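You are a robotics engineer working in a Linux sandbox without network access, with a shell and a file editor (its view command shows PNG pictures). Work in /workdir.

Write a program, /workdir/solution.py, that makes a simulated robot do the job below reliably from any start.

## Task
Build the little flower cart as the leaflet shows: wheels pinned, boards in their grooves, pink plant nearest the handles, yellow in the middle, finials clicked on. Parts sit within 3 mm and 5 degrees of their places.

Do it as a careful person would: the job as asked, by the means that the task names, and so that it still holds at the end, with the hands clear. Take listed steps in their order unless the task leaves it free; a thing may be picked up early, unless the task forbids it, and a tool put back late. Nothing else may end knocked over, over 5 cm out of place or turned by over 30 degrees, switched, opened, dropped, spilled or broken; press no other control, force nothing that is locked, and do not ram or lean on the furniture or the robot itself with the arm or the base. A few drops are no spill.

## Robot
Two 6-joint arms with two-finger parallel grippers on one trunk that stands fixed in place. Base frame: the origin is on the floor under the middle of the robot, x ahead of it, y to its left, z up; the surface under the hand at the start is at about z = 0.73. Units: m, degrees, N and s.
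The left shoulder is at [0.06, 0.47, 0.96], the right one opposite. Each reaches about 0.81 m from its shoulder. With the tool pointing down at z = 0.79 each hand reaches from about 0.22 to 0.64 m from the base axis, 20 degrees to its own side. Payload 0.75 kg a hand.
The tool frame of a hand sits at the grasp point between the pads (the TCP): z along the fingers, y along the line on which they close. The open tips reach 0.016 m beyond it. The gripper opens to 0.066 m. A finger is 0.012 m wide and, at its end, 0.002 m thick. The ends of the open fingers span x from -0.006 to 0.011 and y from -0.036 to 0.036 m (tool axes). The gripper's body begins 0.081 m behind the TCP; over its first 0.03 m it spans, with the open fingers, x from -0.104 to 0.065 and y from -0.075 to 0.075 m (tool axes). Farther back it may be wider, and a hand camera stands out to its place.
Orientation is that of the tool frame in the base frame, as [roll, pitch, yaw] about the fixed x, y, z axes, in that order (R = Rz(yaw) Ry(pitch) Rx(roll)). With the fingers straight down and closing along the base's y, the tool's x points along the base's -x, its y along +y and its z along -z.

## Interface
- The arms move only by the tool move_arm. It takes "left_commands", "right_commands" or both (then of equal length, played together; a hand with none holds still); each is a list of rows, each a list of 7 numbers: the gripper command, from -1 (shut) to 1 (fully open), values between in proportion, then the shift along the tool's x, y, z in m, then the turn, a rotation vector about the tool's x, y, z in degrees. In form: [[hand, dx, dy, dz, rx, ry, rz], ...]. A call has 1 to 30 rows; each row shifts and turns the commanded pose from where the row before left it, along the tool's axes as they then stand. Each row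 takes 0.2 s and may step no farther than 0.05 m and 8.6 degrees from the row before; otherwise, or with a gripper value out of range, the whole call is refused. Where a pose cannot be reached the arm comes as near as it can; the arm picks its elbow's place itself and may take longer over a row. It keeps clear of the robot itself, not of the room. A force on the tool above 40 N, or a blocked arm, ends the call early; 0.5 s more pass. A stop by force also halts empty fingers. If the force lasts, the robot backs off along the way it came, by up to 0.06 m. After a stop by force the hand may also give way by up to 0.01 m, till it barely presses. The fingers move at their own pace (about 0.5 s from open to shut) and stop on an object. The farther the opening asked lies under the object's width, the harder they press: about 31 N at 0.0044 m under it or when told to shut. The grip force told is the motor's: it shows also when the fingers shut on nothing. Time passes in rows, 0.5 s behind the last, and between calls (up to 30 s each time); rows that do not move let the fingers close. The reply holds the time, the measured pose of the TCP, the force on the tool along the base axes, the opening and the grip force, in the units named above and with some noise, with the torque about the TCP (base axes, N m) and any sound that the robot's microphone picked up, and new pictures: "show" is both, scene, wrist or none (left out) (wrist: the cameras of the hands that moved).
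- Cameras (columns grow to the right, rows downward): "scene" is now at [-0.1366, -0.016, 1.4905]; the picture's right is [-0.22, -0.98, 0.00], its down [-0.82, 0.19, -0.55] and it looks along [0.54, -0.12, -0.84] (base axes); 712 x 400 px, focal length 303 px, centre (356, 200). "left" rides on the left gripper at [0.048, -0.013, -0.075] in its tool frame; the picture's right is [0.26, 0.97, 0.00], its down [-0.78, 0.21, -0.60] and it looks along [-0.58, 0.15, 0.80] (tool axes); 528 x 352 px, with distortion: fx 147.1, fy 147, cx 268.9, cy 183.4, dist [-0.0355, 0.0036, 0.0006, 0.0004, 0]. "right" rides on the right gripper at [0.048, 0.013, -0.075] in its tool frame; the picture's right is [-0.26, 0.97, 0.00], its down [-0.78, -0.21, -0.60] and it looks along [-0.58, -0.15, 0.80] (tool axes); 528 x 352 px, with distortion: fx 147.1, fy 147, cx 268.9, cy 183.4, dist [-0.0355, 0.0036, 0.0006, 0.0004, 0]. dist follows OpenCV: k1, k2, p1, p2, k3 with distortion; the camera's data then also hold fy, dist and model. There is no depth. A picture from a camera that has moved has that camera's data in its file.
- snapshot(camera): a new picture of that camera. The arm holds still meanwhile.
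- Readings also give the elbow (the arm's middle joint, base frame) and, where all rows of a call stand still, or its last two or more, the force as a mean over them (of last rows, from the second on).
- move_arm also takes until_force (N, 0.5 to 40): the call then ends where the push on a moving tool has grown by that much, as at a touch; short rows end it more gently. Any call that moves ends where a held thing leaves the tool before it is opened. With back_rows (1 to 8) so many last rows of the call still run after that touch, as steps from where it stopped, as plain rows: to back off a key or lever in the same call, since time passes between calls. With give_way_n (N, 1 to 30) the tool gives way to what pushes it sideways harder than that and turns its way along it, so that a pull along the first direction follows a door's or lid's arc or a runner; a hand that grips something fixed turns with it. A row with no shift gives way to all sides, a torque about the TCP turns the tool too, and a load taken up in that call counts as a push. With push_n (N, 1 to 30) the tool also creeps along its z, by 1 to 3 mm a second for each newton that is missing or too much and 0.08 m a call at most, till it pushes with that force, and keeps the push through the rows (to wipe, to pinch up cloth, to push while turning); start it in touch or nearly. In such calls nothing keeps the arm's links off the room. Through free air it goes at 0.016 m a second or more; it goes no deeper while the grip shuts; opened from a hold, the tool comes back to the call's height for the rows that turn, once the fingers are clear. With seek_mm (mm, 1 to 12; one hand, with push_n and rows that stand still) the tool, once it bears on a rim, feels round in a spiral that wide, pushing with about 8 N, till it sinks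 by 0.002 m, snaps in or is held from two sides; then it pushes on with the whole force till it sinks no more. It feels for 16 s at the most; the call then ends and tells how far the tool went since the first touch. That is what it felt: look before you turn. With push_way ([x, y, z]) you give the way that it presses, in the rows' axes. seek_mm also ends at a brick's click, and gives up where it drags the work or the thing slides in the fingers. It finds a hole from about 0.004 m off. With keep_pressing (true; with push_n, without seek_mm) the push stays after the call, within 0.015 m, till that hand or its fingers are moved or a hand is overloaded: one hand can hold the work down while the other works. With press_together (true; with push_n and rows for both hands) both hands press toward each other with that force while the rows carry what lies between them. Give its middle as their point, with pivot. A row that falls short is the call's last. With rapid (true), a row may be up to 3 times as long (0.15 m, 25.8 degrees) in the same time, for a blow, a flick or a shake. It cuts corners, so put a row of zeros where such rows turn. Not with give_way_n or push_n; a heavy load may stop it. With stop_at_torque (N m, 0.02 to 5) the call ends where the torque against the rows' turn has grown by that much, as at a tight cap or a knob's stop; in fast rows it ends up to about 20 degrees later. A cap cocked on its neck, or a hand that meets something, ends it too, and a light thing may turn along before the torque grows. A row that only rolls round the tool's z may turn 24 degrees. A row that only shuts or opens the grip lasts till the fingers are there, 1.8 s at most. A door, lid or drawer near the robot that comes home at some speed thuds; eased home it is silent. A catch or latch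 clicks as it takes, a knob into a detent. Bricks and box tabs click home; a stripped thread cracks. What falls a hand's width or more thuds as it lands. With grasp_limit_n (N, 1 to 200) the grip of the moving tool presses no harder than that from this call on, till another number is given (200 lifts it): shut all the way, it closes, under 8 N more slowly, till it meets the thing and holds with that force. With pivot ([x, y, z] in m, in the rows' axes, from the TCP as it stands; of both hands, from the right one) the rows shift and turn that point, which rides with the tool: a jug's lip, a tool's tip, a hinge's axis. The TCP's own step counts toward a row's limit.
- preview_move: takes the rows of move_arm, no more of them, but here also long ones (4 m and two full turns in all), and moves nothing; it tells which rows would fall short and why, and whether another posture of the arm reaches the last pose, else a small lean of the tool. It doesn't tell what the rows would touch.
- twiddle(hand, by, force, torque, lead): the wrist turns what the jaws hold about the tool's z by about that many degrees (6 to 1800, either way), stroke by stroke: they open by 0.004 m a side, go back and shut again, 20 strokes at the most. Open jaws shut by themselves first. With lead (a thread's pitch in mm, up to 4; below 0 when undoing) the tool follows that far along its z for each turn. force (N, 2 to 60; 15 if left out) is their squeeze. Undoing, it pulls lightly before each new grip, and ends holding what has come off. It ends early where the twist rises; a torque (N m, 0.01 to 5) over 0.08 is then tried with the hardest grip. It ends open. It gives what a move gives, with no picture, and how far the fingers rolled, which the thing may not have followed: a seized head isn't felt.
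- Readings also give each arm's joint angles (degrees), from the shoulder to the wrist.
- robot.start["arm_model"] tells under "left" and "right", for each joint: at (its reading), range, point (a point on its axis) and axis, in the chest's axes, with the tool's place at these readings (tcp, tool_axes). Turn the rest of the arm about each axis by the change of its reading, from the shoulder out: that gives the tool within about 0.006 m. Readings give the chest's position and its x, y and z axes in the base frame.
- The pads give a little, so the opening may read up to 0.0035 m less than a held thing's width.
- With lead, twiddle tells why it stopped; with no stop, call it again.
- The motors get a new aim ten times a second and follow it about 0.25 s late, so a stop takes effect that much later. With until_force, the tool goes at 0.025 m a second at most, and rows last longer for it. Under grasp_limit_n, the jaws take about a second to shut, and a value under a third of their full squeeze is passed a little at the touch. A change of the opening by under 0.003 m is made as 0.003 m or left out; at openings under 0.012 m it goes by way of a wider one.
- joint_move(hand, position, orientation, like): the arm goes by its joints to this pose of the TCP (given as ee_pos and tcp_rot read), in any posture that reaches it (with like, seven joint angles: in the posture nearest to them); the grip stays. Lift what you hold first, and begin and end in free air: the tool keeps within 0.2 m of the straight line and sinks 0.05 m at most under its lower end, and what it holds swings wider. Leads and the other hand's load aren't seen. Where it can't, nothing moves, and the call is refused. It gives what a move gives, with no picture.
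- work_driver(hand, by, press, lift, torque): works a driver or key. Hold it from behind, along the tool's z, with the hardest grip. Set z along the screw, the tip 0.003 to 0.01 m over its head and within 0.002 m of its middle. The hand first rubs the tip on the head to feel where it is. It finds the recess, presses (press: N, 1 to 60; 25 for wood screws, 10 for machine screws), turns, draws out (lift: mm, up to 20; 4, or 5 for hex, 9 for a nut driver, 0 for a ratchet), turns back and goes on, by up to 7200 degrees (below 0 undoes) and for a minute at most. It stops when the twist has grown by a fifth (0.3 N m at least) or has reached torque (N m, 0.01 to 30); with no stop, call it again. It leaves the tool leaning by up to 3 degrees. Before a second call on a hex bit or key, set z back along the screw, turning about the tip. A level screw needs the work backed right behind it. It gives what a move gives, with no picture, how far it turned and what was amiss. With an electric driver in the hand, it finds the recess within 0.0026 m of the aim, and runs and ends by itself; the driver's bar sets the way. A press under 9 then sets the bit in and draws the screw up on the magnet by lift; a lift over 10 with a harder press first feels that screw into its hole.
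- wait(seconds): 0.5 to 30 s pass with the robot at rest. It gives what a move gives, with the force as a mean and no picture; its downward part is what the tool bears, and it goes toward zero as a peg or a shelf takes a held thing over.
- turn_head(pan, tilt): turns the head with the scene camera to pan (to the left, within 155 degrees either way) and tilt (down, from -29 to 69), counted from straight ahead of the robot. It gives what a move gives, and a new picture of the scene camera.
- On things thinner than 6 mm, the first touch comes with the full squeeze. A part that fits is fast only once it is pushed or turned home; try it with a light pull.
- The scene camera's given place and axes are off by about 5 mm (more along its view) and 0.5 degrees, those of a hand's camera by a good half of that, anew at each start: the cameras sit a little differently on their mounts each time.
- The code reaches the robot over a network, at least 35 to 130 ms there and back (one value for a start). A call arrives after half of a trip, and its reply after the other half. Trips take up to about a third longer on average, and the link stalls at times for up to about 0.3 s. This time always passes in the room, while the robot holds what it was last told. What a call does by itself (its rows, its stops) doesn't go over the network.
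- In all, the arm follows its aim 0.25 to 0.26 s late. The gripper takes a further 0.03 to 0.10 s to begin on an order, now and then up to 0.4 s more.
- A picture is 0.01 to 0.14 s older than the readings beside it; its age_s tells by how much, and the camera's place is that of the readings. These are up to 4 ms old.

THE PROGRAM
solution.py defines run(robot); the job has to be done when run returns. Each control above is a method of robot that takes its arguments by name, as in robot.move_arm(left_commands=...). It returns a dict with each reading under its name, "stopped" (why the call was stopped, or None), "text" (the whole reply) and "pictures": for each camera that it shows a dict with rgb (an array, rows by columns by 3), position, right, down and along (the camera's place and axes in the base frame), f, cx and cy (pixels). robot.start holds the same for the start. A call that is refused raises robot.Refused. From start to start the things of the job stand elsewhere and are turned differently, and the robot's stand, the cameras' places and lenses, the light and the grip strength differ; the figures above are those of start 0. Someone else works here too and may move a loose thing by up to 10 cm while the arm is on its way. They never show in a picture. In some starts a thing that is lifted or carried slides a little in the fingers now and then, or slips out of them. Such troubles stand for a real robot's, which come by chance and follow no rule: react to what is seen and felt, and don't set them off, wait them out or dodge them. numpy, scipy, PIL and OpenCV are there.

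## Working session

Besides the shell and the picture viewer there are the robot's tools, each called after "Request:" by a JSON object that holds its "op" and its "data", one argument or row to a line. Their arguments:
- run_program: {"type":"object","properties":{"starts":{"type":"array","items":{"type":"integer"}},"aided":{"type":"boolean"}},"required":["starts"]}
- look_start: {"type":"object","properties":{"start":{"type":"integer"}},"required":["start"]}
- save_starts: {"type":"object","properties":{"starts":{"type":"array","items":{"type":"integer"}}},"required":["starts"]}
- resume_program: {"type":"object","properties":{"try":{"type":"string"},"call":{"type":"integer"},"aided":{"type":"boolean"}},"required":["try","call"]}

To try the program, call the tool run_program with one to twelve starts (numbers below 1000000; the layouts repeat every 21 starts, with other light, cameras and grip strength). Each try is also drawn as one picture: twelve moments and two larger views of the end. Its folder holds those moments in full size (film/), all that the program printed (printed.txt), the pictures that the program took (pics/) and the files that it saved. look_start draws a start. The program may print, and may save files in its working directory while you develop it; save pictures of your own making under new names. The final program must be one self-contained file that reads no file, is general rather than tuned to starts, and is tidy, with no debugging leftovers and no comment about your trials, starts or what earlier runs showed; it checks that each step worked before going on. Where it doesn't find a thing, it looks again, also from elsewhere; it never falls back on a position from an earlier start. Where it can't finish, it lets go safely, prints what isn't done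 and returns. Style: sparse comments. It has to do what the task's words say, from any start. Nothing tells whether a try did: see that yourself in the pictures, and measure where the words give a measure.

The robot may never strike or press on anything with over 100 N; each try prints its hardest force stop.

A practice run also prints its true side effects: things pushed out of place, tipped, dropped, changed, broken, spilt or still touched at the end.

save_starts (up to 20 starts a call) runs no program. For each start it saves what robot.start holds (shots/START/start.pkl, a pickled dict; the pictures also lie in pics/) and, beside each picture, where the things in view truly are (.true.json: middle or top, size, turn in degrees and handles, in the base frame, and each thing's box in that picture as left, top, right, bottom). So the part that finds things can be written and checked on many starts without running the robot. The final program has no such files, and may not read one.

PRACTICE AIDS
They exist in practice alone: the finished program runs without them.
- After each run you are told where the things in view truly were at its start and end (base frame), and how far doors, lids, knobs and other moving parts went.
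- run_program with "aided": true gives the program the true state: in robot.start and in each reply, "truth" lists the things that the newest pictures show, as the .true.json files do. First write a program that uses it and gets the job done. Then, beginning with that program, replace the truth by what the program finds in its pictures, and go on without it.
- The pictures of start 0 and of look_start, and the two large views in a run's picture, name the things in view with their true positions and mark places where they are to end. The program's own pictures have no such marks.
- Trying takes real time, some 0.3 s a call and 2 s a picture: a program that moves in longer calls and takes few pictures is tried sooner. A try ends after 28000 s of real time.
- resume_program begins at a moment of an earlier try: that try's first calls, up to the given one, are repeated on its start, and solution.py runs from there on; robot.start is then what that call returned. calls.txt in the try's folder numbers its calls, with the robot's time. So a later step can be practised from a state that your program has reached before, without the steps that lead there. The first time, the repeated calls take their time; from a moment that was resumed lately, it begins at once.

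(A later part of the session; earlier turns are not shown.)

```bash
cd /workdir && cat dev/10_math.py dev/20_solid.py dev/30_shapes.py
```

```text
"""Builds the flower cart: wheels, linch pins, boards, poles and plants, canopy, finials.

Every part has a solid model. The models are fitted to the edges in the pictures, which
gives the parts' places and the arms' true postures; all moves are planned on these models.
"""
import functools
import heapq
import itertools

import cv2
import numpy as np
from scipy.spatial.transform import Rotation

MM = 0.001
DEG = np.pi / 180
TABLE = 0.73
EX, EY, EZ = np.eye(3)


def unit(v):
    v = np.asarray(v, float)
    return v / np.maximum(np.linalg.norm(v, axis=-1, keepdims=True), 1e-12)


def cross(a, b):
    a, b = np.asarray(a), np.asarray(b)
    return np.stack([a[..., 1] * b[..., 2] - a[..., 2] * b[..., 1], a[..., 2] * b[..., 0] - a[..., 0] * b[..., 2],
                     a[..., 0] * b[..., 1] - a[..., 1] * b[..., 0]], -1)


def skew(v):
    return np.array([[0, -v[2], v[1]], [v[2], 0, -v[0]], [-v[1], v[0], 0]])


def turn(rotvec):
    angle = np.linalg.norm(rotvec)
    if angle < 1e-12:
        return np.eye(3)
    k = skew(np.asarray(rotvec) / angle)
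    return np.eye(3) + np.sin(angle) * k + (1 - np.cos(angle)) * k @ k


def rotvec(R):
    return Rotation.from_matrix(R[:3, :3]).as_rotvec()


def rx(deg):
    c, s = np.cos(deg * DEG), np.sin(deg * DEG)
    return np.array([[1, 0, 0], [0, c, -s], [0, s, c]])


def ry(deg):
    c, s = np.cos(deg * DEG), np.sin(deg * DEG)
    return np.array([[c, 0, s], [0, 1, 0], [-s, 0, c]])


def rz(deg):
    c, s = np.cos(deg * DEG), np.sin(deg * DEG)
    return np.array([[c, -s, 0], [s, c, 0], [0, 0, 1]])


def pose(p=(0, 0, 0), R=np.eye(3)):
    T = np.eye(4)
    T[:3, :3], T[:3, 3] = R, p
    return T


def inv(T):
    return pose(-T[:3, :3].T @ T[:3, 3], T[:3, :3].T)


def put(T, points):
    return np.asarray(points) @ T[:3, :3].T + T[:3, 3]


def shifted(T, by):
    return pose(T[:3, 3] + by, T[:3, :3])


def nudged(T, d):
    """T shifted by d[:3] and turned by d[3:] about its own origin, in the parent's axes."""
    return pose(T[:3, 3] + d[:3], turn(d[3:6]) @ T[:3, :3])


def offset(A, B):
    """The nudge that takes A to B."""
    return np.r_[B[:3, 3] - A[:3, 3], rotvec(B[:3, :3] @ A[:3, :3].T)]


def frame(z, x_hint=None):
    z = unit(z)
    if x_hint is None or np.linalg.norm(cross(z, x_hint)) < 1e-6:
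        x_hint = EX if abs(z[0]) < 0.9 else EY
    y = unit(cross(z, x_hint))
    return np.stack([cross(y, z), y, z], 1)


def angle(a, b):
    return np.arccos(np.clip(unit(a) @ unit(b), -1, 1)) / DEG


def heading(v):
    return np.arctan2(v[1], v[0]) / DEG


def wrap(deg, period=360):
    return (deg + period / 2) % period - period / 2


# ---------------------------------------------------------------- solid models (sizes in mm)

(UNKNOWN, GREY, WHITE, WOOD, RED, BRASS, SAGE, GREEN, CLAY, PINK, YELLOW, PURPLE, DARK, BLACK) = range(14)
COLOURS = np.array([(120, 120, 112), (128, 127, 122), (194, 188, 176), (150, 116, 77), (135, 44, 37), (140, 105, 35),
                    (106, 128, 100), (56, 98, 62), (135, 70, 43), (205, 137, 146), (205, 168, 38), (85, 47, 124),
                    (42, 42, 28), (32, 32, 32)], float)
CORNERS = np.array(list(itertools.product((0, 1), repeat=3)))
FACES = [np.flatnonzero(CORNERS[:, axis] == end) for axis in range(3) for end in (0, 1)]
RIBS = [(i, j) for i, j in itertools.combinations(range(8), 2) if abs(CORNERS[i] - CORNERS[j]).sum() == 1]


class Block:
    """Joins two rectangles (z, x0, x1, y0, y1). `cuts` are solids taken out of it."""

    def __init__(self, colour, near, far, T=np.eye(4), cuts=(), edges=True):
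        self.colour, self.cuts, self.edges = colour, cuts, edges
        self.hull = put(T, np.array([(s[1 + i], s[3 + j], s[0]) for s in (near, far) for i in (0, 1) for j in (0, 1)]) * MM)
        quads = self.hull[FACES]
        normals = unit(cross(quads[:, 0] - quads[:, 3], quads[:, 1] - quads[:, 2]))
        self.normals = normals * np.sign((normals * (quads.mean(1) - self.hull.mean(0))).sum(1))[:, None]
        self.levels = (self.normals * quads[:, 0]).sum(1)

    def creases(self, step):
        return [stretch(self.hull[i], self.hull[j], step) for i, j in RIBS]

    def contours(self, eye, step):
        return []

    @staticmethod
    def pack(solids):
        return np.array([s.normals for s in solids]), np.array([s.levels for s in solids])

    @staticmethod
    def spans(eye, rays, normals, levels):
        rate = (rays @ normals.transpose(2, 1, 0).reshape(3, -1)).reshape(len(rays), 6, len(levels))
        t = (levels - normals @ eye).T / np.where(rate == 0, 1e-12, rate)
        return np.where(rate < 0, t, -np.inf).max(1), np.where(rate < 0, np.inf, t).min(1)

    @staticmethod
    def distance(points, normals, levels):
        d = (points @ normals.transpose(2, 1, 0).reshape(3, -1)).reshape(len(points), 3, 2, len(levels))
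        d = (d - levels.T.reshape(3, 2, -1)).max(2)
        return np.sqrt((np.maximum(d, 0) ** 2).sum(1)) + np.minimum(d.max(1), 0)

    @staticmethod
    def normal(at, normals, levels):
        return normals[np.arange(len(at)), ((normals * at[:, None]).sum(-1) - levels).argmax(1)]


def box(colour, xs, ys, zs, **more):
    return Block(colour, (zs[0], *xs, *ys), (zs[1], *xs, *ys), **more)


class Cone:
    """A frustum from a to b with radii r0 and r1."""

    def __init__(self, colour, a, b, r0, r1=None, cuts=(), edges=True):
        self.colour, self.cuts, self.edges = colour, cuts, edges
        a, b = np.multiply(a, MM), np.multiply(b, MM)
        self.T, self.length = pose(a, frame(b - a)), np.linalg.norm(b - a)
        self.r0, self.r1 = r0 * MM, (r0 if r1 is None else r1) * MM
        self.hull = put(self.T, np.concatenate([ring(r * 1.09, z, 8)[0] for r, z in ((self.r0, 0), (self.r1, self.length))]))

    def creases(self, step):
        rings = [ring(r, z, max(10, int(6.3 * r / step))) for r, z in ((self.r0, 0), (self.r1, self.length))]
        return [(put(self.T, p), t @ self.T[:3, :3].T) for p, t in rings]

    def contours(self, eye, step):
        e = put(inv(self.T), eye)
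        c = np.clip((self.r0 + (self.r1 - self.r0) / self.length * e[2]) / max(np.hypot(*e[:2]), 1e-6), -1, 1)
        ways = [rz(heading(e) + sign * np.arccos(c) / DEG)[:, 0] for sign in (1, -1)]
        return [stretch(put(self.T, u * self.r0), put(self.T, u * self.r1 + EZ * self.length), step) for u in ways]

    @staticmethod
    def pack(solids):
        return [np.array(x) for x in zip(*((s.T[:3, 3], s.T[:3, 2], s.length, s.r0, (s.r1 - s.r0) / s.length) for s in solids))]

    @staticmethod
    def spans(eye, rays, base, axis, length, r0, slope):
        o = eye - base
        oz, dz = (o * axis).sum(1), rays @ axis.T
        dz = np.where(abs(dz) < 1e-9, 1e-9, dz)
        r, dr = r0 + slope * oz, slope * dz
        a, b = 1 - dz * dz - dr * dr, rays @ o.T - oz * dz - r * dr
        a = np.where(abs(a) < 1e-12, 1e-12, a)
        disc = b * b - a * ((o * o).sum(1) - oz * oz - r * r)
        root = np.sqrt(abs(disc))
        lo = np.where((a < 0) & (dr <= 0), -np.inf, (-b - root) / a)
        hi = np.where((a < 0) & (dr > 0), np.inf, (-b + root) / a)
        t0, t1 = -oz / dz, (length - oz) / dz
        return np.where(disc > 0, np.maximum(lo, np.minimum(t0, t1)), np.inf), np.minimum(hi, np.maximum(t0, t1))

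    @staticmethod
    def distance(points, base, axis, length, r0, slope):
        z = points @ axis.T - (base * axis).sum(1)
        square = (points ** 2).sum(1)[:, None] - 2 * points @ base.T + (base ** 2).sum(1) - z * z
        side, end = np.sqrt(abs(square)) - r0 - slope * np.clip(z, 0, length), np.maximum(-z, z - length)
        return np.hypot(np.maximum(side, 0), np.maximum(end, 0)) + np.minimum(np.maximum(side, end), 0)

    @staticmethod
    def normal(at, base, axis, length, r0, slope):
        z = ((at - base) * axis).sum(1, keepdims=True)
        side = unit(unit(at - base - z * axis) - slope[:, None] * axis)
        return np.where(z < 1e-6, -axis, np.where(z > length[:, None] - 1e-6, axis, side))


class Ball:
    def __init__(self, colour, centre, r, edges=True):
        self.colour, self.cuts, self.edges = colour, (), edges
        self.centre, self.r = np.multiply(centre, MM), r * MM
        self.hull = self.centre + np.r_[np.eye(3), -np.eye(3), unit(CORNERS - 0.5)] * self.r

    def creases(self, step):
        return []

    def contours(self, eye, step):
        r, far, R = self.r, np.linalg.norm(eye - self.centre), frame(eye - self.centre)
        p, t = ring(r * np.sqrt(max(1 - (r / far) ** 2, 0)), r * r / far, max(16, int(6.3 * r / step)))
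        return [(self.centre + p @ R.T, t @ R.T)]

    @staticmethod
    def pack(solids):
        return np.array([s.centre for s in solids]), np.array([s.r for s in solids])

    @staticmethod
    def spans(eye, rays, centre, r):
        b = rays @ (eye - centre).T
        disc = b * b - ((eye - centre) ** 2).sum(1) + r * r
        return np.where(disc > 0, -b - np.sqrt(abs(disc)), np.inf), -b + np.sqrt(abs(disc))

    @staticmethod
    def distance(points, centre, r):
        return np.linalg.norm(points[:, None] - centre, axis=-1) - r

    @staticmethod
    def normal(at, centre, r):
        return unit(at - centre)


def lathe(colour, profile, **more):
    """Cones along z through a profile of (z, r)."""
    return [Cone(colour, (0, 0, z0), (0, 0, z1), r0, r1, **more)
            for (z0, r0), (z1, r1) in zip(profile, profile[1:]) if z0 != z1]


def ring(r, z, n):
    a = (np.arange(n) + 0.5) * 2 * np.pi / n
    c, s, o = np.cos(a), np.sin(a), np.zeros(n)
    return np.stack([r * c, r * s, o + z], 1), np.stack([-s, c, o], 1)


def stretch(a, b, step):
    n = max(1, int(np.linalg.norm(b - a) / step + 0.37))
    t = (np.arange(n)[:, None] + 0.5) / n
    return a + t * (b - a), np.repeat(unit(b - a)[None], n, 0)


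def grouped(solids):
    kinds = [(kind, [i for i, s in enumerate(solids) if isinstance(s, kind)]) for kind in (Block, Cone, Ball)]
    return [(kind, np.array(k), kind.pack([solids[i] for i in k])) for kind, k in kinds if k]


class Shape:
    """A union of solids; `marks` are closed curves that show as edges on it."""

    def __init__(self, solids, marks=()):
        self.solids, self.marks, self.outlines = solids, marks, {}
        self.all = solids + list({id(c): c for s in solids for c in s.cuts}.values())
        self.cut_by = [(i, self.all.index(c)) for i, s in enumerate(solids) for c in s.cuts]
        self.groups, self.filled = grouped(self.all), grouped(solids)
        self.colour = np.array([s.colour for s in self.all])
        self.hull = np.concatenate([s.hull for s in solids])
        self.low, self.high = self.hull.min(0), self.hull.max(0)
        self.centre = (self.low + self.high) / 2
        self.radius = np.linalg.norm(self.hull - self.centre, axis=1).max() + MM

    def cast(self, eye, rays):
        """Distance, colour and normal where rays from eye first meet the shape."""
        n, m = len(rays), len(self.solids)
        t0, t1 = np.empty((2, n, len(self.all)))
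        for kind, k, data in self.groups:
            t0[:, k], t1[:, k] = kind.spans(eye, rays, *data)
        t0[t0 > t1] = np.inf
        t, face = t0[:, :m].copy(), np.tile(np.arange(m), (n, 1))
        for i, c in self.cut_by * 2:
            inside = (t0[:, c] - 1e-6 <= t[:, i]) & (t[:, i] < t1[:, c])
            t[inside, i], face[inside, i] = t1[inside, c], c
        t[(t > t1[:, :m] - 1e-5) | (t < 0.002)] = np.inf
        first = t.argmin(1)
        t, face, normal = t[np.arange(n), first], face[np.arange(n), first], np.zeros((n, 3))
        for kind, k, data in self.groups:
            hit = np.flatnonzero(np.isin(face, k) & (t < np.inf))
            normal[hit] = kind.normal(eye + rays[hit] * t[hit, None], *(x[np.searchsorted(k, face[hit])] for x in data))
        return t, self.colour[face], normal * np.where(face == first, 1, -1)[:, None]

    def outline(self, eye, step):
        """Points and tangents on all edges and on the round solids' contours as seen from eye."""
        if step not in self.outlines:
            lines = [(np.zeros((0, 3)),) * 2] + [line for s in self.all if s.edges for line in s.creases(step)]
            lines += [(loop * MM, unit(np.roll(loop, -1, 0) - np.roll(loop, 1, 0))) for loop in self.marks]
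            self.outlines[step] = [np.concatenate(x) for x in zip(*lines)]
        lines = [self.outlines[step]] + [line for s in self.solids if s.edges for line in s.contours(eye, step)]
        return [np.concatenate(x) for x in zip(*lines)]

    def distance(self, points):
        """How far each point lies outside the shape; holes count as filled."""
        return np.min([kind.distance(points, *data).min(1) for kind, _, data in self.filled], 0)


def cast(bodies, eye, rays):
    """What rays from eye meet among (shape, pose) bodies on the table: distance, colour, normal, body."""
    t = np.where(rays[:, 2] < -1e-6, (TABLE - 2e-4 - eye[2]) / np.minimum(rays[:, 2], -1e-6), 9.0)
    colour, normal = np.where(t < 1.6, GREY, UNKNOWN), np.tile(EZ, (len(rays), 1))
    which = np.full(len(rays), -1)
    for i, (shape, T) in enumerate(bodies):
        to = put(T, shape.centre) - eye
        along = rays @ to
        k = np.flatnonzero((to @ to - along ** 2 < shape.radius ** 2) & (along > -shape.radius))
        if len(k):
            ti, ci, ni = shape.cast(put(inv(T), eye), rays[k] @ T[:3, :3])
            near = ti < t[k]
            k = k[near]
            t[k], colour[k], normal[k], which[k] = ti[near], ci[near], ni[near] @ T[:3, :3].T, i
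    return t, colour, normal, which


# ---------------------------------------------------------------- pictures

class View:
    """A picture with its lens; points are given in the camera's axes (right, down, along)."""

    def __init__(self, picture):
        self.rgb = np.asarray(picture['rgb'])[..., :3].astype(np.float32)
        self.f = np.array([picture['f'], picture.get('fy', picture['f'])], float)
        self.c = np.array([picture['cx'], picture['cy']], float) - 0.5
        self.dist = np.array(picture.get('dist', np.zeros(5)), float)
        R = np.stack([picture['right'], picture['down'], picture['along']], 1)
        self.told = pose(picture['position'], Rotation.from_matrix(R).as_matrix())
        self.size = np.array(self.rgb.shape[1::-1])
        self.log = cv2.GaussianBlur(np.log(self.rgb + 25), (0, 0), 0.6)
        self.linear = (self.rgb / 255) ** 2.2
        self.blurred = {}

    def slopes(self, blur):
        if blur not in self.blurred:
            image = cv2.GaussianBlur(self.log, (0, 0), blur)
            self.blurred[blur] = [cv2.Sobel(image, -1, *way, scale=0.25 * blur) for way in ((1, 0), (0, 1))]
        return self.blurred[blur]

    def warp(self, xy):
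        k1, k2, p1, p2, k3 = self.dist
        x, y = xy[..., 0], xy[..., 1]
        r2 = np.minimum(x * x + y * y, 7)
        k = 1 + r2 * (k1 + r2 * (k2 + r2 * k3))
        return np.stack([x * k + 2 * p1 * x * y + p2 * (r2 + 2 * x * x),
                         y * k + p1 * (r2 + 2 * y * y) + 2 * p2 * x * y], -1)

    def project(self, points):
        return self.warp(points[..., :2] / np.maximum(points[..., 2:], 1e-3)) * self.f + self.c

    def rays(self, pixels):
        target = (np.asarray(pixels, float) - self.c) / self.f
        xy = target.copy()
        for _ in range(8 if self.dist.any() else 0):
            xy += 1.08 * (target - self.warp(xy))
        return unit(np.concatenate([xy, np.ones_like(xy[..., :1])], -1))

    def shows(self, points, border=3):
        uv = self.project(points)
        return (points[..., 2] > 0.01) & ((uv > border) & (uv < self.size - 1 - border)).all(-1)

    @staticmethod
    def sample(image, uv):
        flat = uv.reshape(-1, 2).astype(np.float32)
        flat = np.r_[flat, np.zeros((-len(flat) % 512 or 512, 2), np.float32)].reshape(-1, 512, 2)
        out = cv2.remap(image, flat, None, cv2.INTER_LINEAR, borderMode=cv2.BORDER_REPLICATE)
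        return out.reshape((-1,) + image.shape[2:])[:uv.size // 2].reshape(uv.shape[:-1] + image.shape[2:])


# ---------------------------------------------------------------- the kit and the robot as solids

def chassis():
    """Origin on the table under the deck's middle; the handles point along -x."""
    seats = [Cone(WOOD, (x, 0, 56), (x, 0, 64), 18.1) for x in (-53, 0, 53)]
    pin_holes = [Cone(DARK, (40, y, 30), (40, y, 48), 2.5, edges=False) for y in (-80.8, 80.8)]
    solids = [box(WHITE, (-119, 119), (-50, 50), (48, 56)), box(WOOD, (-81, 81), (-32, 32), (56, 64), cuts=seats),
              box(WHITE, (87, 93), (-38.5, 38.5), (56, 94)), box(WHITE, (31, 49), (-49.8, 49.8), (30, 48)),
              Cone(WOOD, (40, -89, 39), (40, 89, 39), 6, cuts=pin_holes)]
    marks, a = [], np.arange(12) * np.pi / 6
    for s in (-1, 1):
        solids += [box(WHITE, (s * 100, s * 118), (-11, 11), (56, 80), cuts=[
                       Cone(DARK, (s * 109, 0, 56), (s * 109, 0, 78.7), 5.4),
                       Cone(WHITE, (s * 109, 0, 78.7), (s * 109, 0, 80), 5.4, 6.7, edges=False)]),
                   Cone(WOOD, (-119, s * 38, 52), (-160, s * 38, 58.5), 4),
                   box(WHITE, (-106, -94), (s * 30, s * 42), (0, 48)),
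                   box(WHITE, (34, 46), (s * 28, s * 34), (0, 30), edges=False),
                   Cone(WOOD, (40, s * 89, 39), (40, s * 92, 39), 6, 3.8)]
        marks.append(np.c_[40 + 2.5 * np.cos(a), s * 80.8 + 2.5 * np.sin(a), 39 + np.sqrt(36 - (2.5 * np.cos(a)) ** 2)])
        for t in (-1, 1):
            solids.append(box(WHITE, (s * 82, s * 98), (t * 34, t * 50), (56, 90), cuts=[
                box(DARK, (s * 82, s * 86.6), (t * 38.6, t * 45.4), (56, 90)),
                box(DARK, (s * 86.6, s * 93.4), (t * 34, t * 38.6), (56, 90))]))
    return Shape(solids, marks)


def wheel():
    bore = [Cone(DARK, (0, 0, -11), (0, 0, 11), 6.4, edges=False)]
    bore += [Cone(DARK, (0, 0, s * 9.6), (0, 0, s * 11), 6.4, 7.8, edges=False) for s in (-1, 1)]
    rim = Cone(RED, (0, 0, -4), (0, 0, 4), 36.6, cuts=[Cone(RED, (0, 0, -4), (0, 0, 4), 29)])
    return Shape([rim] + lathe(RED, [(-11, 10), (0, 12.6), (11, 10)], cuts=bore))


def board(half):
    return Shape([box(SAGE, (-half, half), (-3, 3), (-19, 19)),
                  box(WHITE, (7.5 - half, half - 7.5), (-3.1, 3.1), (-2.3, 2.3))])


def plant(colour):
    soil = [Cone(DARK, (0, 0, 40), (0, 0, 43.5), 20.5)]
    return Shape([*lathe(CLAY, [(0, 16.3), (32, 21.2)]), Cone(CLAY, (0, 0, 32), (0, 0, 43.5), 23, cuts=soil),
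                  *lathe(DARK, [(40, 12), (55, 17)], edges=False),
                  *lathe(colour, [(55, 20.5), (63, 18.5), (71, 7)], edges=False)])


def canopy():
    solids = [box(WHITE, (-121, 121), (-9, 9), (33, 49),
                  cuts=[Cone(DARK, (x, 0, 33), (x, 0, 49), 3.6) for x in (-109, 109)])]
    for s, k in itertools.product((-1, 1), range(11)):
        colour, xs = (GREEN, WHITE)[k % 2], (22 * k - 121, 22 * k - 99)
        slope = pose((0, 0, 41.3 * MM), rz(90 - 90 * s) @ rx(-25.5))
        solids += [box(colour, xs, (9, 61), (-2, 0), T=slope), box(colour, xs, (s * 53, s * 55), (0, 15), edges=False)]
    return Shape(solids)


def finger(s):
    """In the tool's axes, with the jaws shut."""
    sections = [(16, -1.65, 8.45, -0.1, 1.74), (-36, -20.7, 18.6, 5.24, 24.8), (-44, -23, 26, 6, 25.5),
                (-58, -25, 28, 7, 27), (-81, -23, 22, 8, 27)]
    sections = [(z, x0, x1, s * y0, s * y1) for z, x0, x1, y0, y1 in sections]
    return Shape([Block(BLACK, a, b, edges=a[0] > 0) for a, b in zip(sections, sections[1:])])


CHASSIS, WHEEL, CANOPY = chassis(), wheel(), canopy()
SIDE_BOARD, TAIL_BOARD = board(86), board(38)
PLANTS = {'pink': plant(PINK), 'yellow': plant(YELLOW), 'purple': plant(PURPLE)}
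PIN = Shape(lathe(BRASS, [(-19, 2), (0, 2), (0, 6), (16, 6)]))
POLE = Shape(lathe(WOOD, [(0, 5), (130, 5), (130, 3.2), (150.5, 3.2), (154, 1.6)]))
FINIAL = Shape([Ball(RED, (0, 0, 3), 9.2), Cone(RED, (0, 0, -12), (0, 0, -2), 6.8)])
BOARD_RACK = Shape([box(WOOD, (-97.5, 97.5), (-65, 65), (0, 18))])
WHEEL_RACK = Shape([box(WOOD, (-90, 90), (-50, 50), (0, 27))])
LEAFLET = Shape([box(WHITE, (0, 3), (-210, 210), (0, 297), T=pose(R=ry(26)))])
FINGERS = finger(-1), finger(1)
PALM_BOXES = [((-24, 28), (-75, 75), (-103, -81)), ((-104, -24), (-28, 28), (-138, -96)), ((28, 65), (-32, 32), (-110, -72))]
PALM = Shape([box(BLACK, *sides, edges=False) for sides in PALM_BOXES] + [Cone(BLACK, (0, 0, -103), (0, 0, -225), 42, edges=False)])
LINK = Shape([Cone(BLACK, (0, 0, -30), (0, 0, 330), 42, edges=False)])
BEYOND = Shape([box(UNKNOWN, (200, 900), (s * 520, s * 900), (730, 850)) for s in (-1, 1.25)])
PLINTH = Shape([box(BLACK, (-300, 195), (-650, 650), (0, 65), edges=False)])
```

```bash
cd /workdir && cat dev/25_edges.py dev/40_world.py
```

```text
# ---------------------------------------------------------------- model edges against picture edges

def shade(colour, normal):
    return np.log(COLOURS[colour] * (0.63 + 0.37 * normal[..., 2:]) + 25)


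class Edges:
    """The visible edge points of one of the bodies, with the step in colour expected across each."""

    def __init__(self, view, cam, bodies, wanted):
        (shape, T), eye = bodies[wanted], cam[:3, 3]
        far = max(np.linalg.norm(put(T, shape.centre) - eye), 0.08)
        step = 2.0 ** (round(2 * np.log2(3 * far / view.f[0])) / 2)
        local, tangent = shape.outline(put(inv(T), eye), step)
        p = put(inv(cam) @ T, local)
        uv = view.project(p)
        run = (view.project(put(inv(cam) @ T, local + tangent * 1e-4)) - uv) * step / 1e-4
        keep = view.shows(p) & (np.linalg.norm(run, axis=1) > 0.3)
        local, uv, run, far = local[keep], uv[keep], run[keep], np.linalg.norm(p[keep], axis=1)
        normal = unit(run) @ [[0, 1], [-1, 0]]

        def look(k, side):
            at = np.r_[uv[k] - side * normal[k], uv[k] + side * normal[k]]
            return zip(*(np.split(x, 2) for x in cast(bodies, eye, view.rays(at) @ cam[:3, :3].T)))

        (ta, ca, na, wa), (tb, cb, nb, wb) = look(slice(None), 0.06)
        slack = 0.001 + far * 0.012
        on = ((wa == wanted) & (abs(ta - far) < slack)) | ((wb == wanted) & (abs(tb - far) < slack))
        marked = (ca != cb) | (abs(ta - tb) > 0.004) | ((na * nb).sum(1) < 0.75)
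        k = np.flatnonzero(on & marked & (np.minimum(ta, tb) > far - slack) & ((ca != BLACK) | (cb != BLACK)))
        (_, ca2, na2, _), (_, cb2, nb2, _) = look(k, 1.7)
        ca, cb, na, nb = ca[k], cb[k], na[k], nb[k]
        clean = (ca == ca2) & (cb == cb2) & ((na * na2).sum(1) > 0.45) & ((nb * nb2).sum(1) > 0.45)
        change = shade(cb, np.where(clean[:, None], nb2, nb)) - shade(ca, np.where(clean[:, None], na2, na))
        light = change.mean(1, keepdims=True)
        hue, unknown = change - light, (ca * cb == UNKNOWN) & (np.maximum(ca, cb) != BLACK)
        tint = np.linalg.norm(hue, axis=1)
        self.either = np.where(unknown, tint < 0.25, (tint < 0.12) & (abs(light[:, 0]) < 0.2))
        self.way = unit(np.where(self.either[:, None], 1, hue + 0.3 * light * ~unknown[:, None]))
        self.expected = np.maximum((change * self.way).sum(1), 0.2)
        self.weight = np.minimum(np.linalg.norm(run[k], axis=1) / 3, 1) * np.where(clean, 1, 0.3) / (1 + self.either)
        self.local, self.uv, self.normal = local[k], uv[k], normal[k]

    def match(self, view, reach):
        """Three candidate offsets (px along the normal) for each point, and their strengths."""
        steps, n = np.arange(-2 * reach - 1, 2 * reach + 2) / 2, self.normal[:, None]
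        at = self.uv[:, None] + n * steps[:, None]
        s = ((view.sample(view.log, at + n) - view.sample(view.log, at - n)) * self.way[:, None]).sum(-1)
        s = np.where(self.either[:, None], abs(s), s)
        s = s / (abs(s) + 0.35 * self.expected[:, None])
        peak = np.where((s[:, 1:-1] >= s[:, :-2]) & (s[:, 1:-1] > s[:, 2:]), s[:, 1:-1], 0)
        best = np.argsort(-peak, 1)[:, :3]
        strength, where = np.take_along_axis(peak, best, 1), steps[1:-1][best]
        fine = where[..., None] + np.arange(-5, 6) / 2
        raw = view.sample(view.linear, self.uv[:, None, None] + n[:, None] * fine[..., None])
        slope = ((raw[:, :, 4:] - raw[:, :, :-4]) * (raw[:, :, 8:9] - raw[:, :, 2:3])).sum(-1)
        j = slope[..., 1:-1].argmax(-1)[..., None]
        a, b, c = (np.take_along_axis(slope, j + i, -1)[..., 0] for i in range(3))
        sub = np.clip(0.5 * (a - c) / np.minimum(a - 2 * b + c, -1e-12), -1, 1)
        return where + (j[..., 0] - 2 + sub) / 2, np.where(strength > 0.3, strength, 0)


class Fit:
    """Nudges a camera and a body (twelve numbers y, prior covariance `spread`) till the edges agree.

    `riders` are the bodies that move with the camera. `match` is the share of the edges that was found.
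    """

    def __init__(self, view, cam, bodies, wanted, spread, riders=()):
        self.view, self.cam, self.bodies, self.wanted, self.riders = view, cam, bodies, wanted, riders
        self.spread = self.after = spread + 1e-12 * np.eye(12)
        self.firm, self.y = np.linalg.inv(self.spread), np.zeros(12)
        self.match = self.score = self.vague = 0.0
        self.trace()

    def placed(self, y):
        return nudged(self.cam, y[:6]), nudged(self.bodies[self.wanted][1], y[6:])

    def trace(self):
        cam, T = self.placed(self.y)
        bodies = [(shape, T if i == self.wanted else cam @ inv(self.cam) @ U if i in self.riders else U)
                  for i, (shape, U) in enumerate(self.bodies)]
        self.edges = Edges(self.view, cam, bodies, self.wanted)
        self.seen = self.edges.weight.sum()

    def pixels(self, y):
        """Where the edge points fall for y, and how they move with it."""
        cam, T = self.placed(y)
        points = put(T, self.edges.local)
        p = put(inv(cam), points)
        uv = self.view.project(p)
        D = np.stack([self.view.project(p + 1e-5 * axis) - uv for axis in cam[:3, :3]], -1) / 1e-5
        swing = [cross((points - U[:3, 3])[:, None], D) for U in (cam, T)]
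        return uv, np.concatenate([-D, -swing[0], D, swing[1]], -1)

    def refine(self, y, reach, scales):
        """Robust least squares on the picture's edges within reach (px); returns y and its score."""
        e = self.edges
        e.uv = self.pixels(y)[0]
        found, strength = e.match(self.view, reach)
        rows = np.arange(len(found))
        for scale in scales:
            uv, J = self.pixels(y)
            J = (J * e.normal[..., None]).sum(1)
            miss = found - ((uv - e.uv) * e.normal).sum(1)[:, None]
            like = strength ** 2 / (1 + (miss / scale) ** 2) ** 2
            best = like.argmax(1)
            self.miss, self.like = miss[rows, best], like[rows, best]
            w = e.weight * self.like / max(scale, 0.6) ** 2 / (1 + self.seen / 150)
            self.after = np.linalg.inv(self.firm + (J.T * w) @ J)
            y = y + self.after @ (J.T @ (w * self.miss) - self.firm @ y)
        return y, (e.weight * self.like).sum() - 0.5 * y @ self.firm @ y

    def foreseen(self):
        """The covariance that a good picture would leave."""
        J = (self.pixels(self.y)[1] * self.edges.normal[..., None]).sum(1)
        return np.linalg.inv(self.firm + (J.T * self.edges.weight / (1 + self.seen / 150)) @ J)

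    def guesses(self, tries):
        """A few well separated values of y that suit the picture, by an annealed random search."""
        rng, e = np.random.default_rng(1), self.edges
        k = rng.choice(len(e.uv), min(len(e.uv), 200), replace=False, p=e.weight / self.seen)
        uv, J = self.pixels(self.y)
        root = np.linalg.cholesky(self.spread)
        across = (J[k] * e.normal[k][..., None]).sum(1) @ root / np.sqrt(len(k))
        _, size, modes = np.linalg.svd(across, full_matrices=False)
        self.vague = size[0]
        if size[0] < 1:
            return []
        size, root = size[size > 0.4], root @ modes[size > 0.4].T
        move = (J[k] @ root).reshape(-1, len(size))
        probe = (e.normal[k][:, :, None] * e.way[k][:, None]).reshape(-1, 6).astype(np.float32)
        z = rng.normal(size=(int(tries * min(1, size[0] / 6)), len(size))) * 1.3
        for blur in (3.0, 2.0, 1.5, 1.0)[2 * int(size[0] < 3):]:
            at = uv[k] + (z @ move.T).reshape(len(z), -1, 2)
            s = sum(np.einsum('ijk,jk->ij', self.view.sample(g, at), probe[:, 3 * i:3 * i + 3])
                    for i, g in enumerate(self.view.slopes(blur)))
            s = np.where(e.either[k], abs(s), s)
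            score = (s / (abs(s) + 0.35 * e.expected[k])).mean(1) - 0.004 * (z * z).sum(1)
            rest, kept = z[np.argsort(-score)[:300]], []
            while len(rest) and len(kept) < 8 * blur:
                kept.append(rest[0])
                rest = rest[np.linalg.norm((rest - rest[0]) * size, axis=1) > 1.2 * blur]
            z = np.repeat(kept, 30, 0)
            jitter = rng.normal(size=z.shape) * np.minimum(0.5 * blur / size, 0.7)
            z += jitter * (np.arange(len(z)) % 30 > 0)[:, None]
        return [root @ z for z in kept[:4]]

    def run(self, tries):
        if self.seen > 2:
            trials = [self.refine(self.refine(y, 4, (2.5, 1.5))[0], 2, (1, 0.8)) for y in [self.y] + self.guesses(tries)]
            self.y = max(trials, key=lambda trial: trial[1])[0]
            self.trace()
        if self.seen > 2:
            self.y, self.score = self.refine(self.y, 3, (1.2, 0.8, 0.6, 0.5))
            self.match = np.average((self.like > 0.04) & (abs(self.miss) < 0.8), weights=self.edges.weight ** 2)
        return self


# ---------------------------------------------------------------- what is known of the places (a Kalman filter)

def sigmas(mm, deg):
    """Six standard deviations from one or three for the shift and one or three for the turn."""
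    return np.r_[np.broadcast_to(mm, 3) * MM, np.broadcast_to(deg, 3) * DEG]


def carried(A, B):
    """How a nudge of pose A shows in a pose B that rides on it."""
    M = np.eye(6)
    M[:3, 3:] = -skew(B[:3, 3] - A[:3, 3])
    return M


def both(R):
    return np.kron(np.eye(2), R[:3, :3])


class World:
    SIZE = 6 * 40

    def __init__(self):
        self.P, self.used, self.things, self.arms = np.zeros((self.SIZE, self.SIZE)), 0, [], []

    def allot(self, sigma):
        k = slice(self.used, self.used + 6)
        self.used += 6
        self.reset(k, np.diag(sigma ** 2))
        return k

    def reset(self, k, spread):
        self.P[k], self.P[:, k] = 0, 0
        self.P[k, k] = spread

    def correct(self, J, noise, y, after):
        """Takes in that J @ state, blurred by noise, turned out as y with covariance `after`."""
        S = J @ self.P @ J.T + noise + 1e-12 * np.eye(len(y))
        K = np.linalg.solve(S, J @ self.P).T
        self.P -= K @ (S - after) @ K.T
        self.P = (self.P + self.P.T) / 2
        for node in self.arms + self.things:
            node.amend(K @ y)

    def solids(self):
        return [t for t in self.things if t.shape and t.found()]

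    def bodies(self, without=()):
        return [(t.shape, t.pose()) for t in self.solids() if t not in without] + self.links()

    def links(self, without=None):
        return [body for arm in self.arms if arm is not without for body in arm.links(arm.posture())]


class Thing:
    """Something whose pose T on its parent (or in the room) is estimated; T is None while it is not found."""

    def __init__(self, world, name, shape=None, parent=None, T=None, sigma=np.zeros(6)):
        self.world, self.name, self.shape, self.parent, self.T = world, name, shape, parent, T
        self.k, self.gain = world.allot(sigma), 1.0
        world.things.append(self)

    def pose(self):
        return self.parent.pose() @ self.T if self.parent else self.T

    def found(self):
        return self.T is not None and (not isinstance(self.parent, Thing) or self.parent.found())

    def jacobian(self):
        J, A = np.zeros((6, World.SIZE)), np.eye(4)
        if self.parent:
            A = self.parent.pose()
            J = carried(A, A @ self.T) @ self.parent.jacobian()
        J[:, self.k] += both(A)
        return J

    def amend(self, d):
        if self.T is not None:
            self.T = nudged(self.T, d[self.k])

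    def set(self, parent, T, sigma, about=None):
        self.parent, self.T = parent, T
        self.world.reset(self.k, 0)
        self.loosen(sigma, about)

    def loosen(self, sigma, about=None):
        """Adds doubt, in the parent's axes; the turns are about its own origin or another point."""
        M = np.eye(6) if about is None else carried(pose(about), self.T)
        self.world.P[self.k, self.k] += M @ np.diag(sigma ** 2) @ M.T

    def pass_to(self, parent):
        """Changes the parent, keeping the pose and what is known about it."""
        T, J = self.pose(), self.jacobian()
        if parent:
            A = parent.pose()
            T, J = inv(A) @ T, both(A).T @ (J - carried(A, T) @ parent.jacobian())
        F = np.eye(World.SIZE)
        F[self.k] = J
        self.parent, self.T, self.world.P = parent, T, F @ self.world.P @ F.T

    def rides_on(self, other):
        return self is other or self.parent is other or isinstance(self.parent, Thing) and self.parent.rides_on(other)

    def doubt(self, other):
        """Covariance of this pose as seen from another thing, in the room's axes."""
        J = self.jacobian() - carried(other.pose(), self.pose()) @ other.jacobian()
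        return J @ self.world.P @ J.T
```

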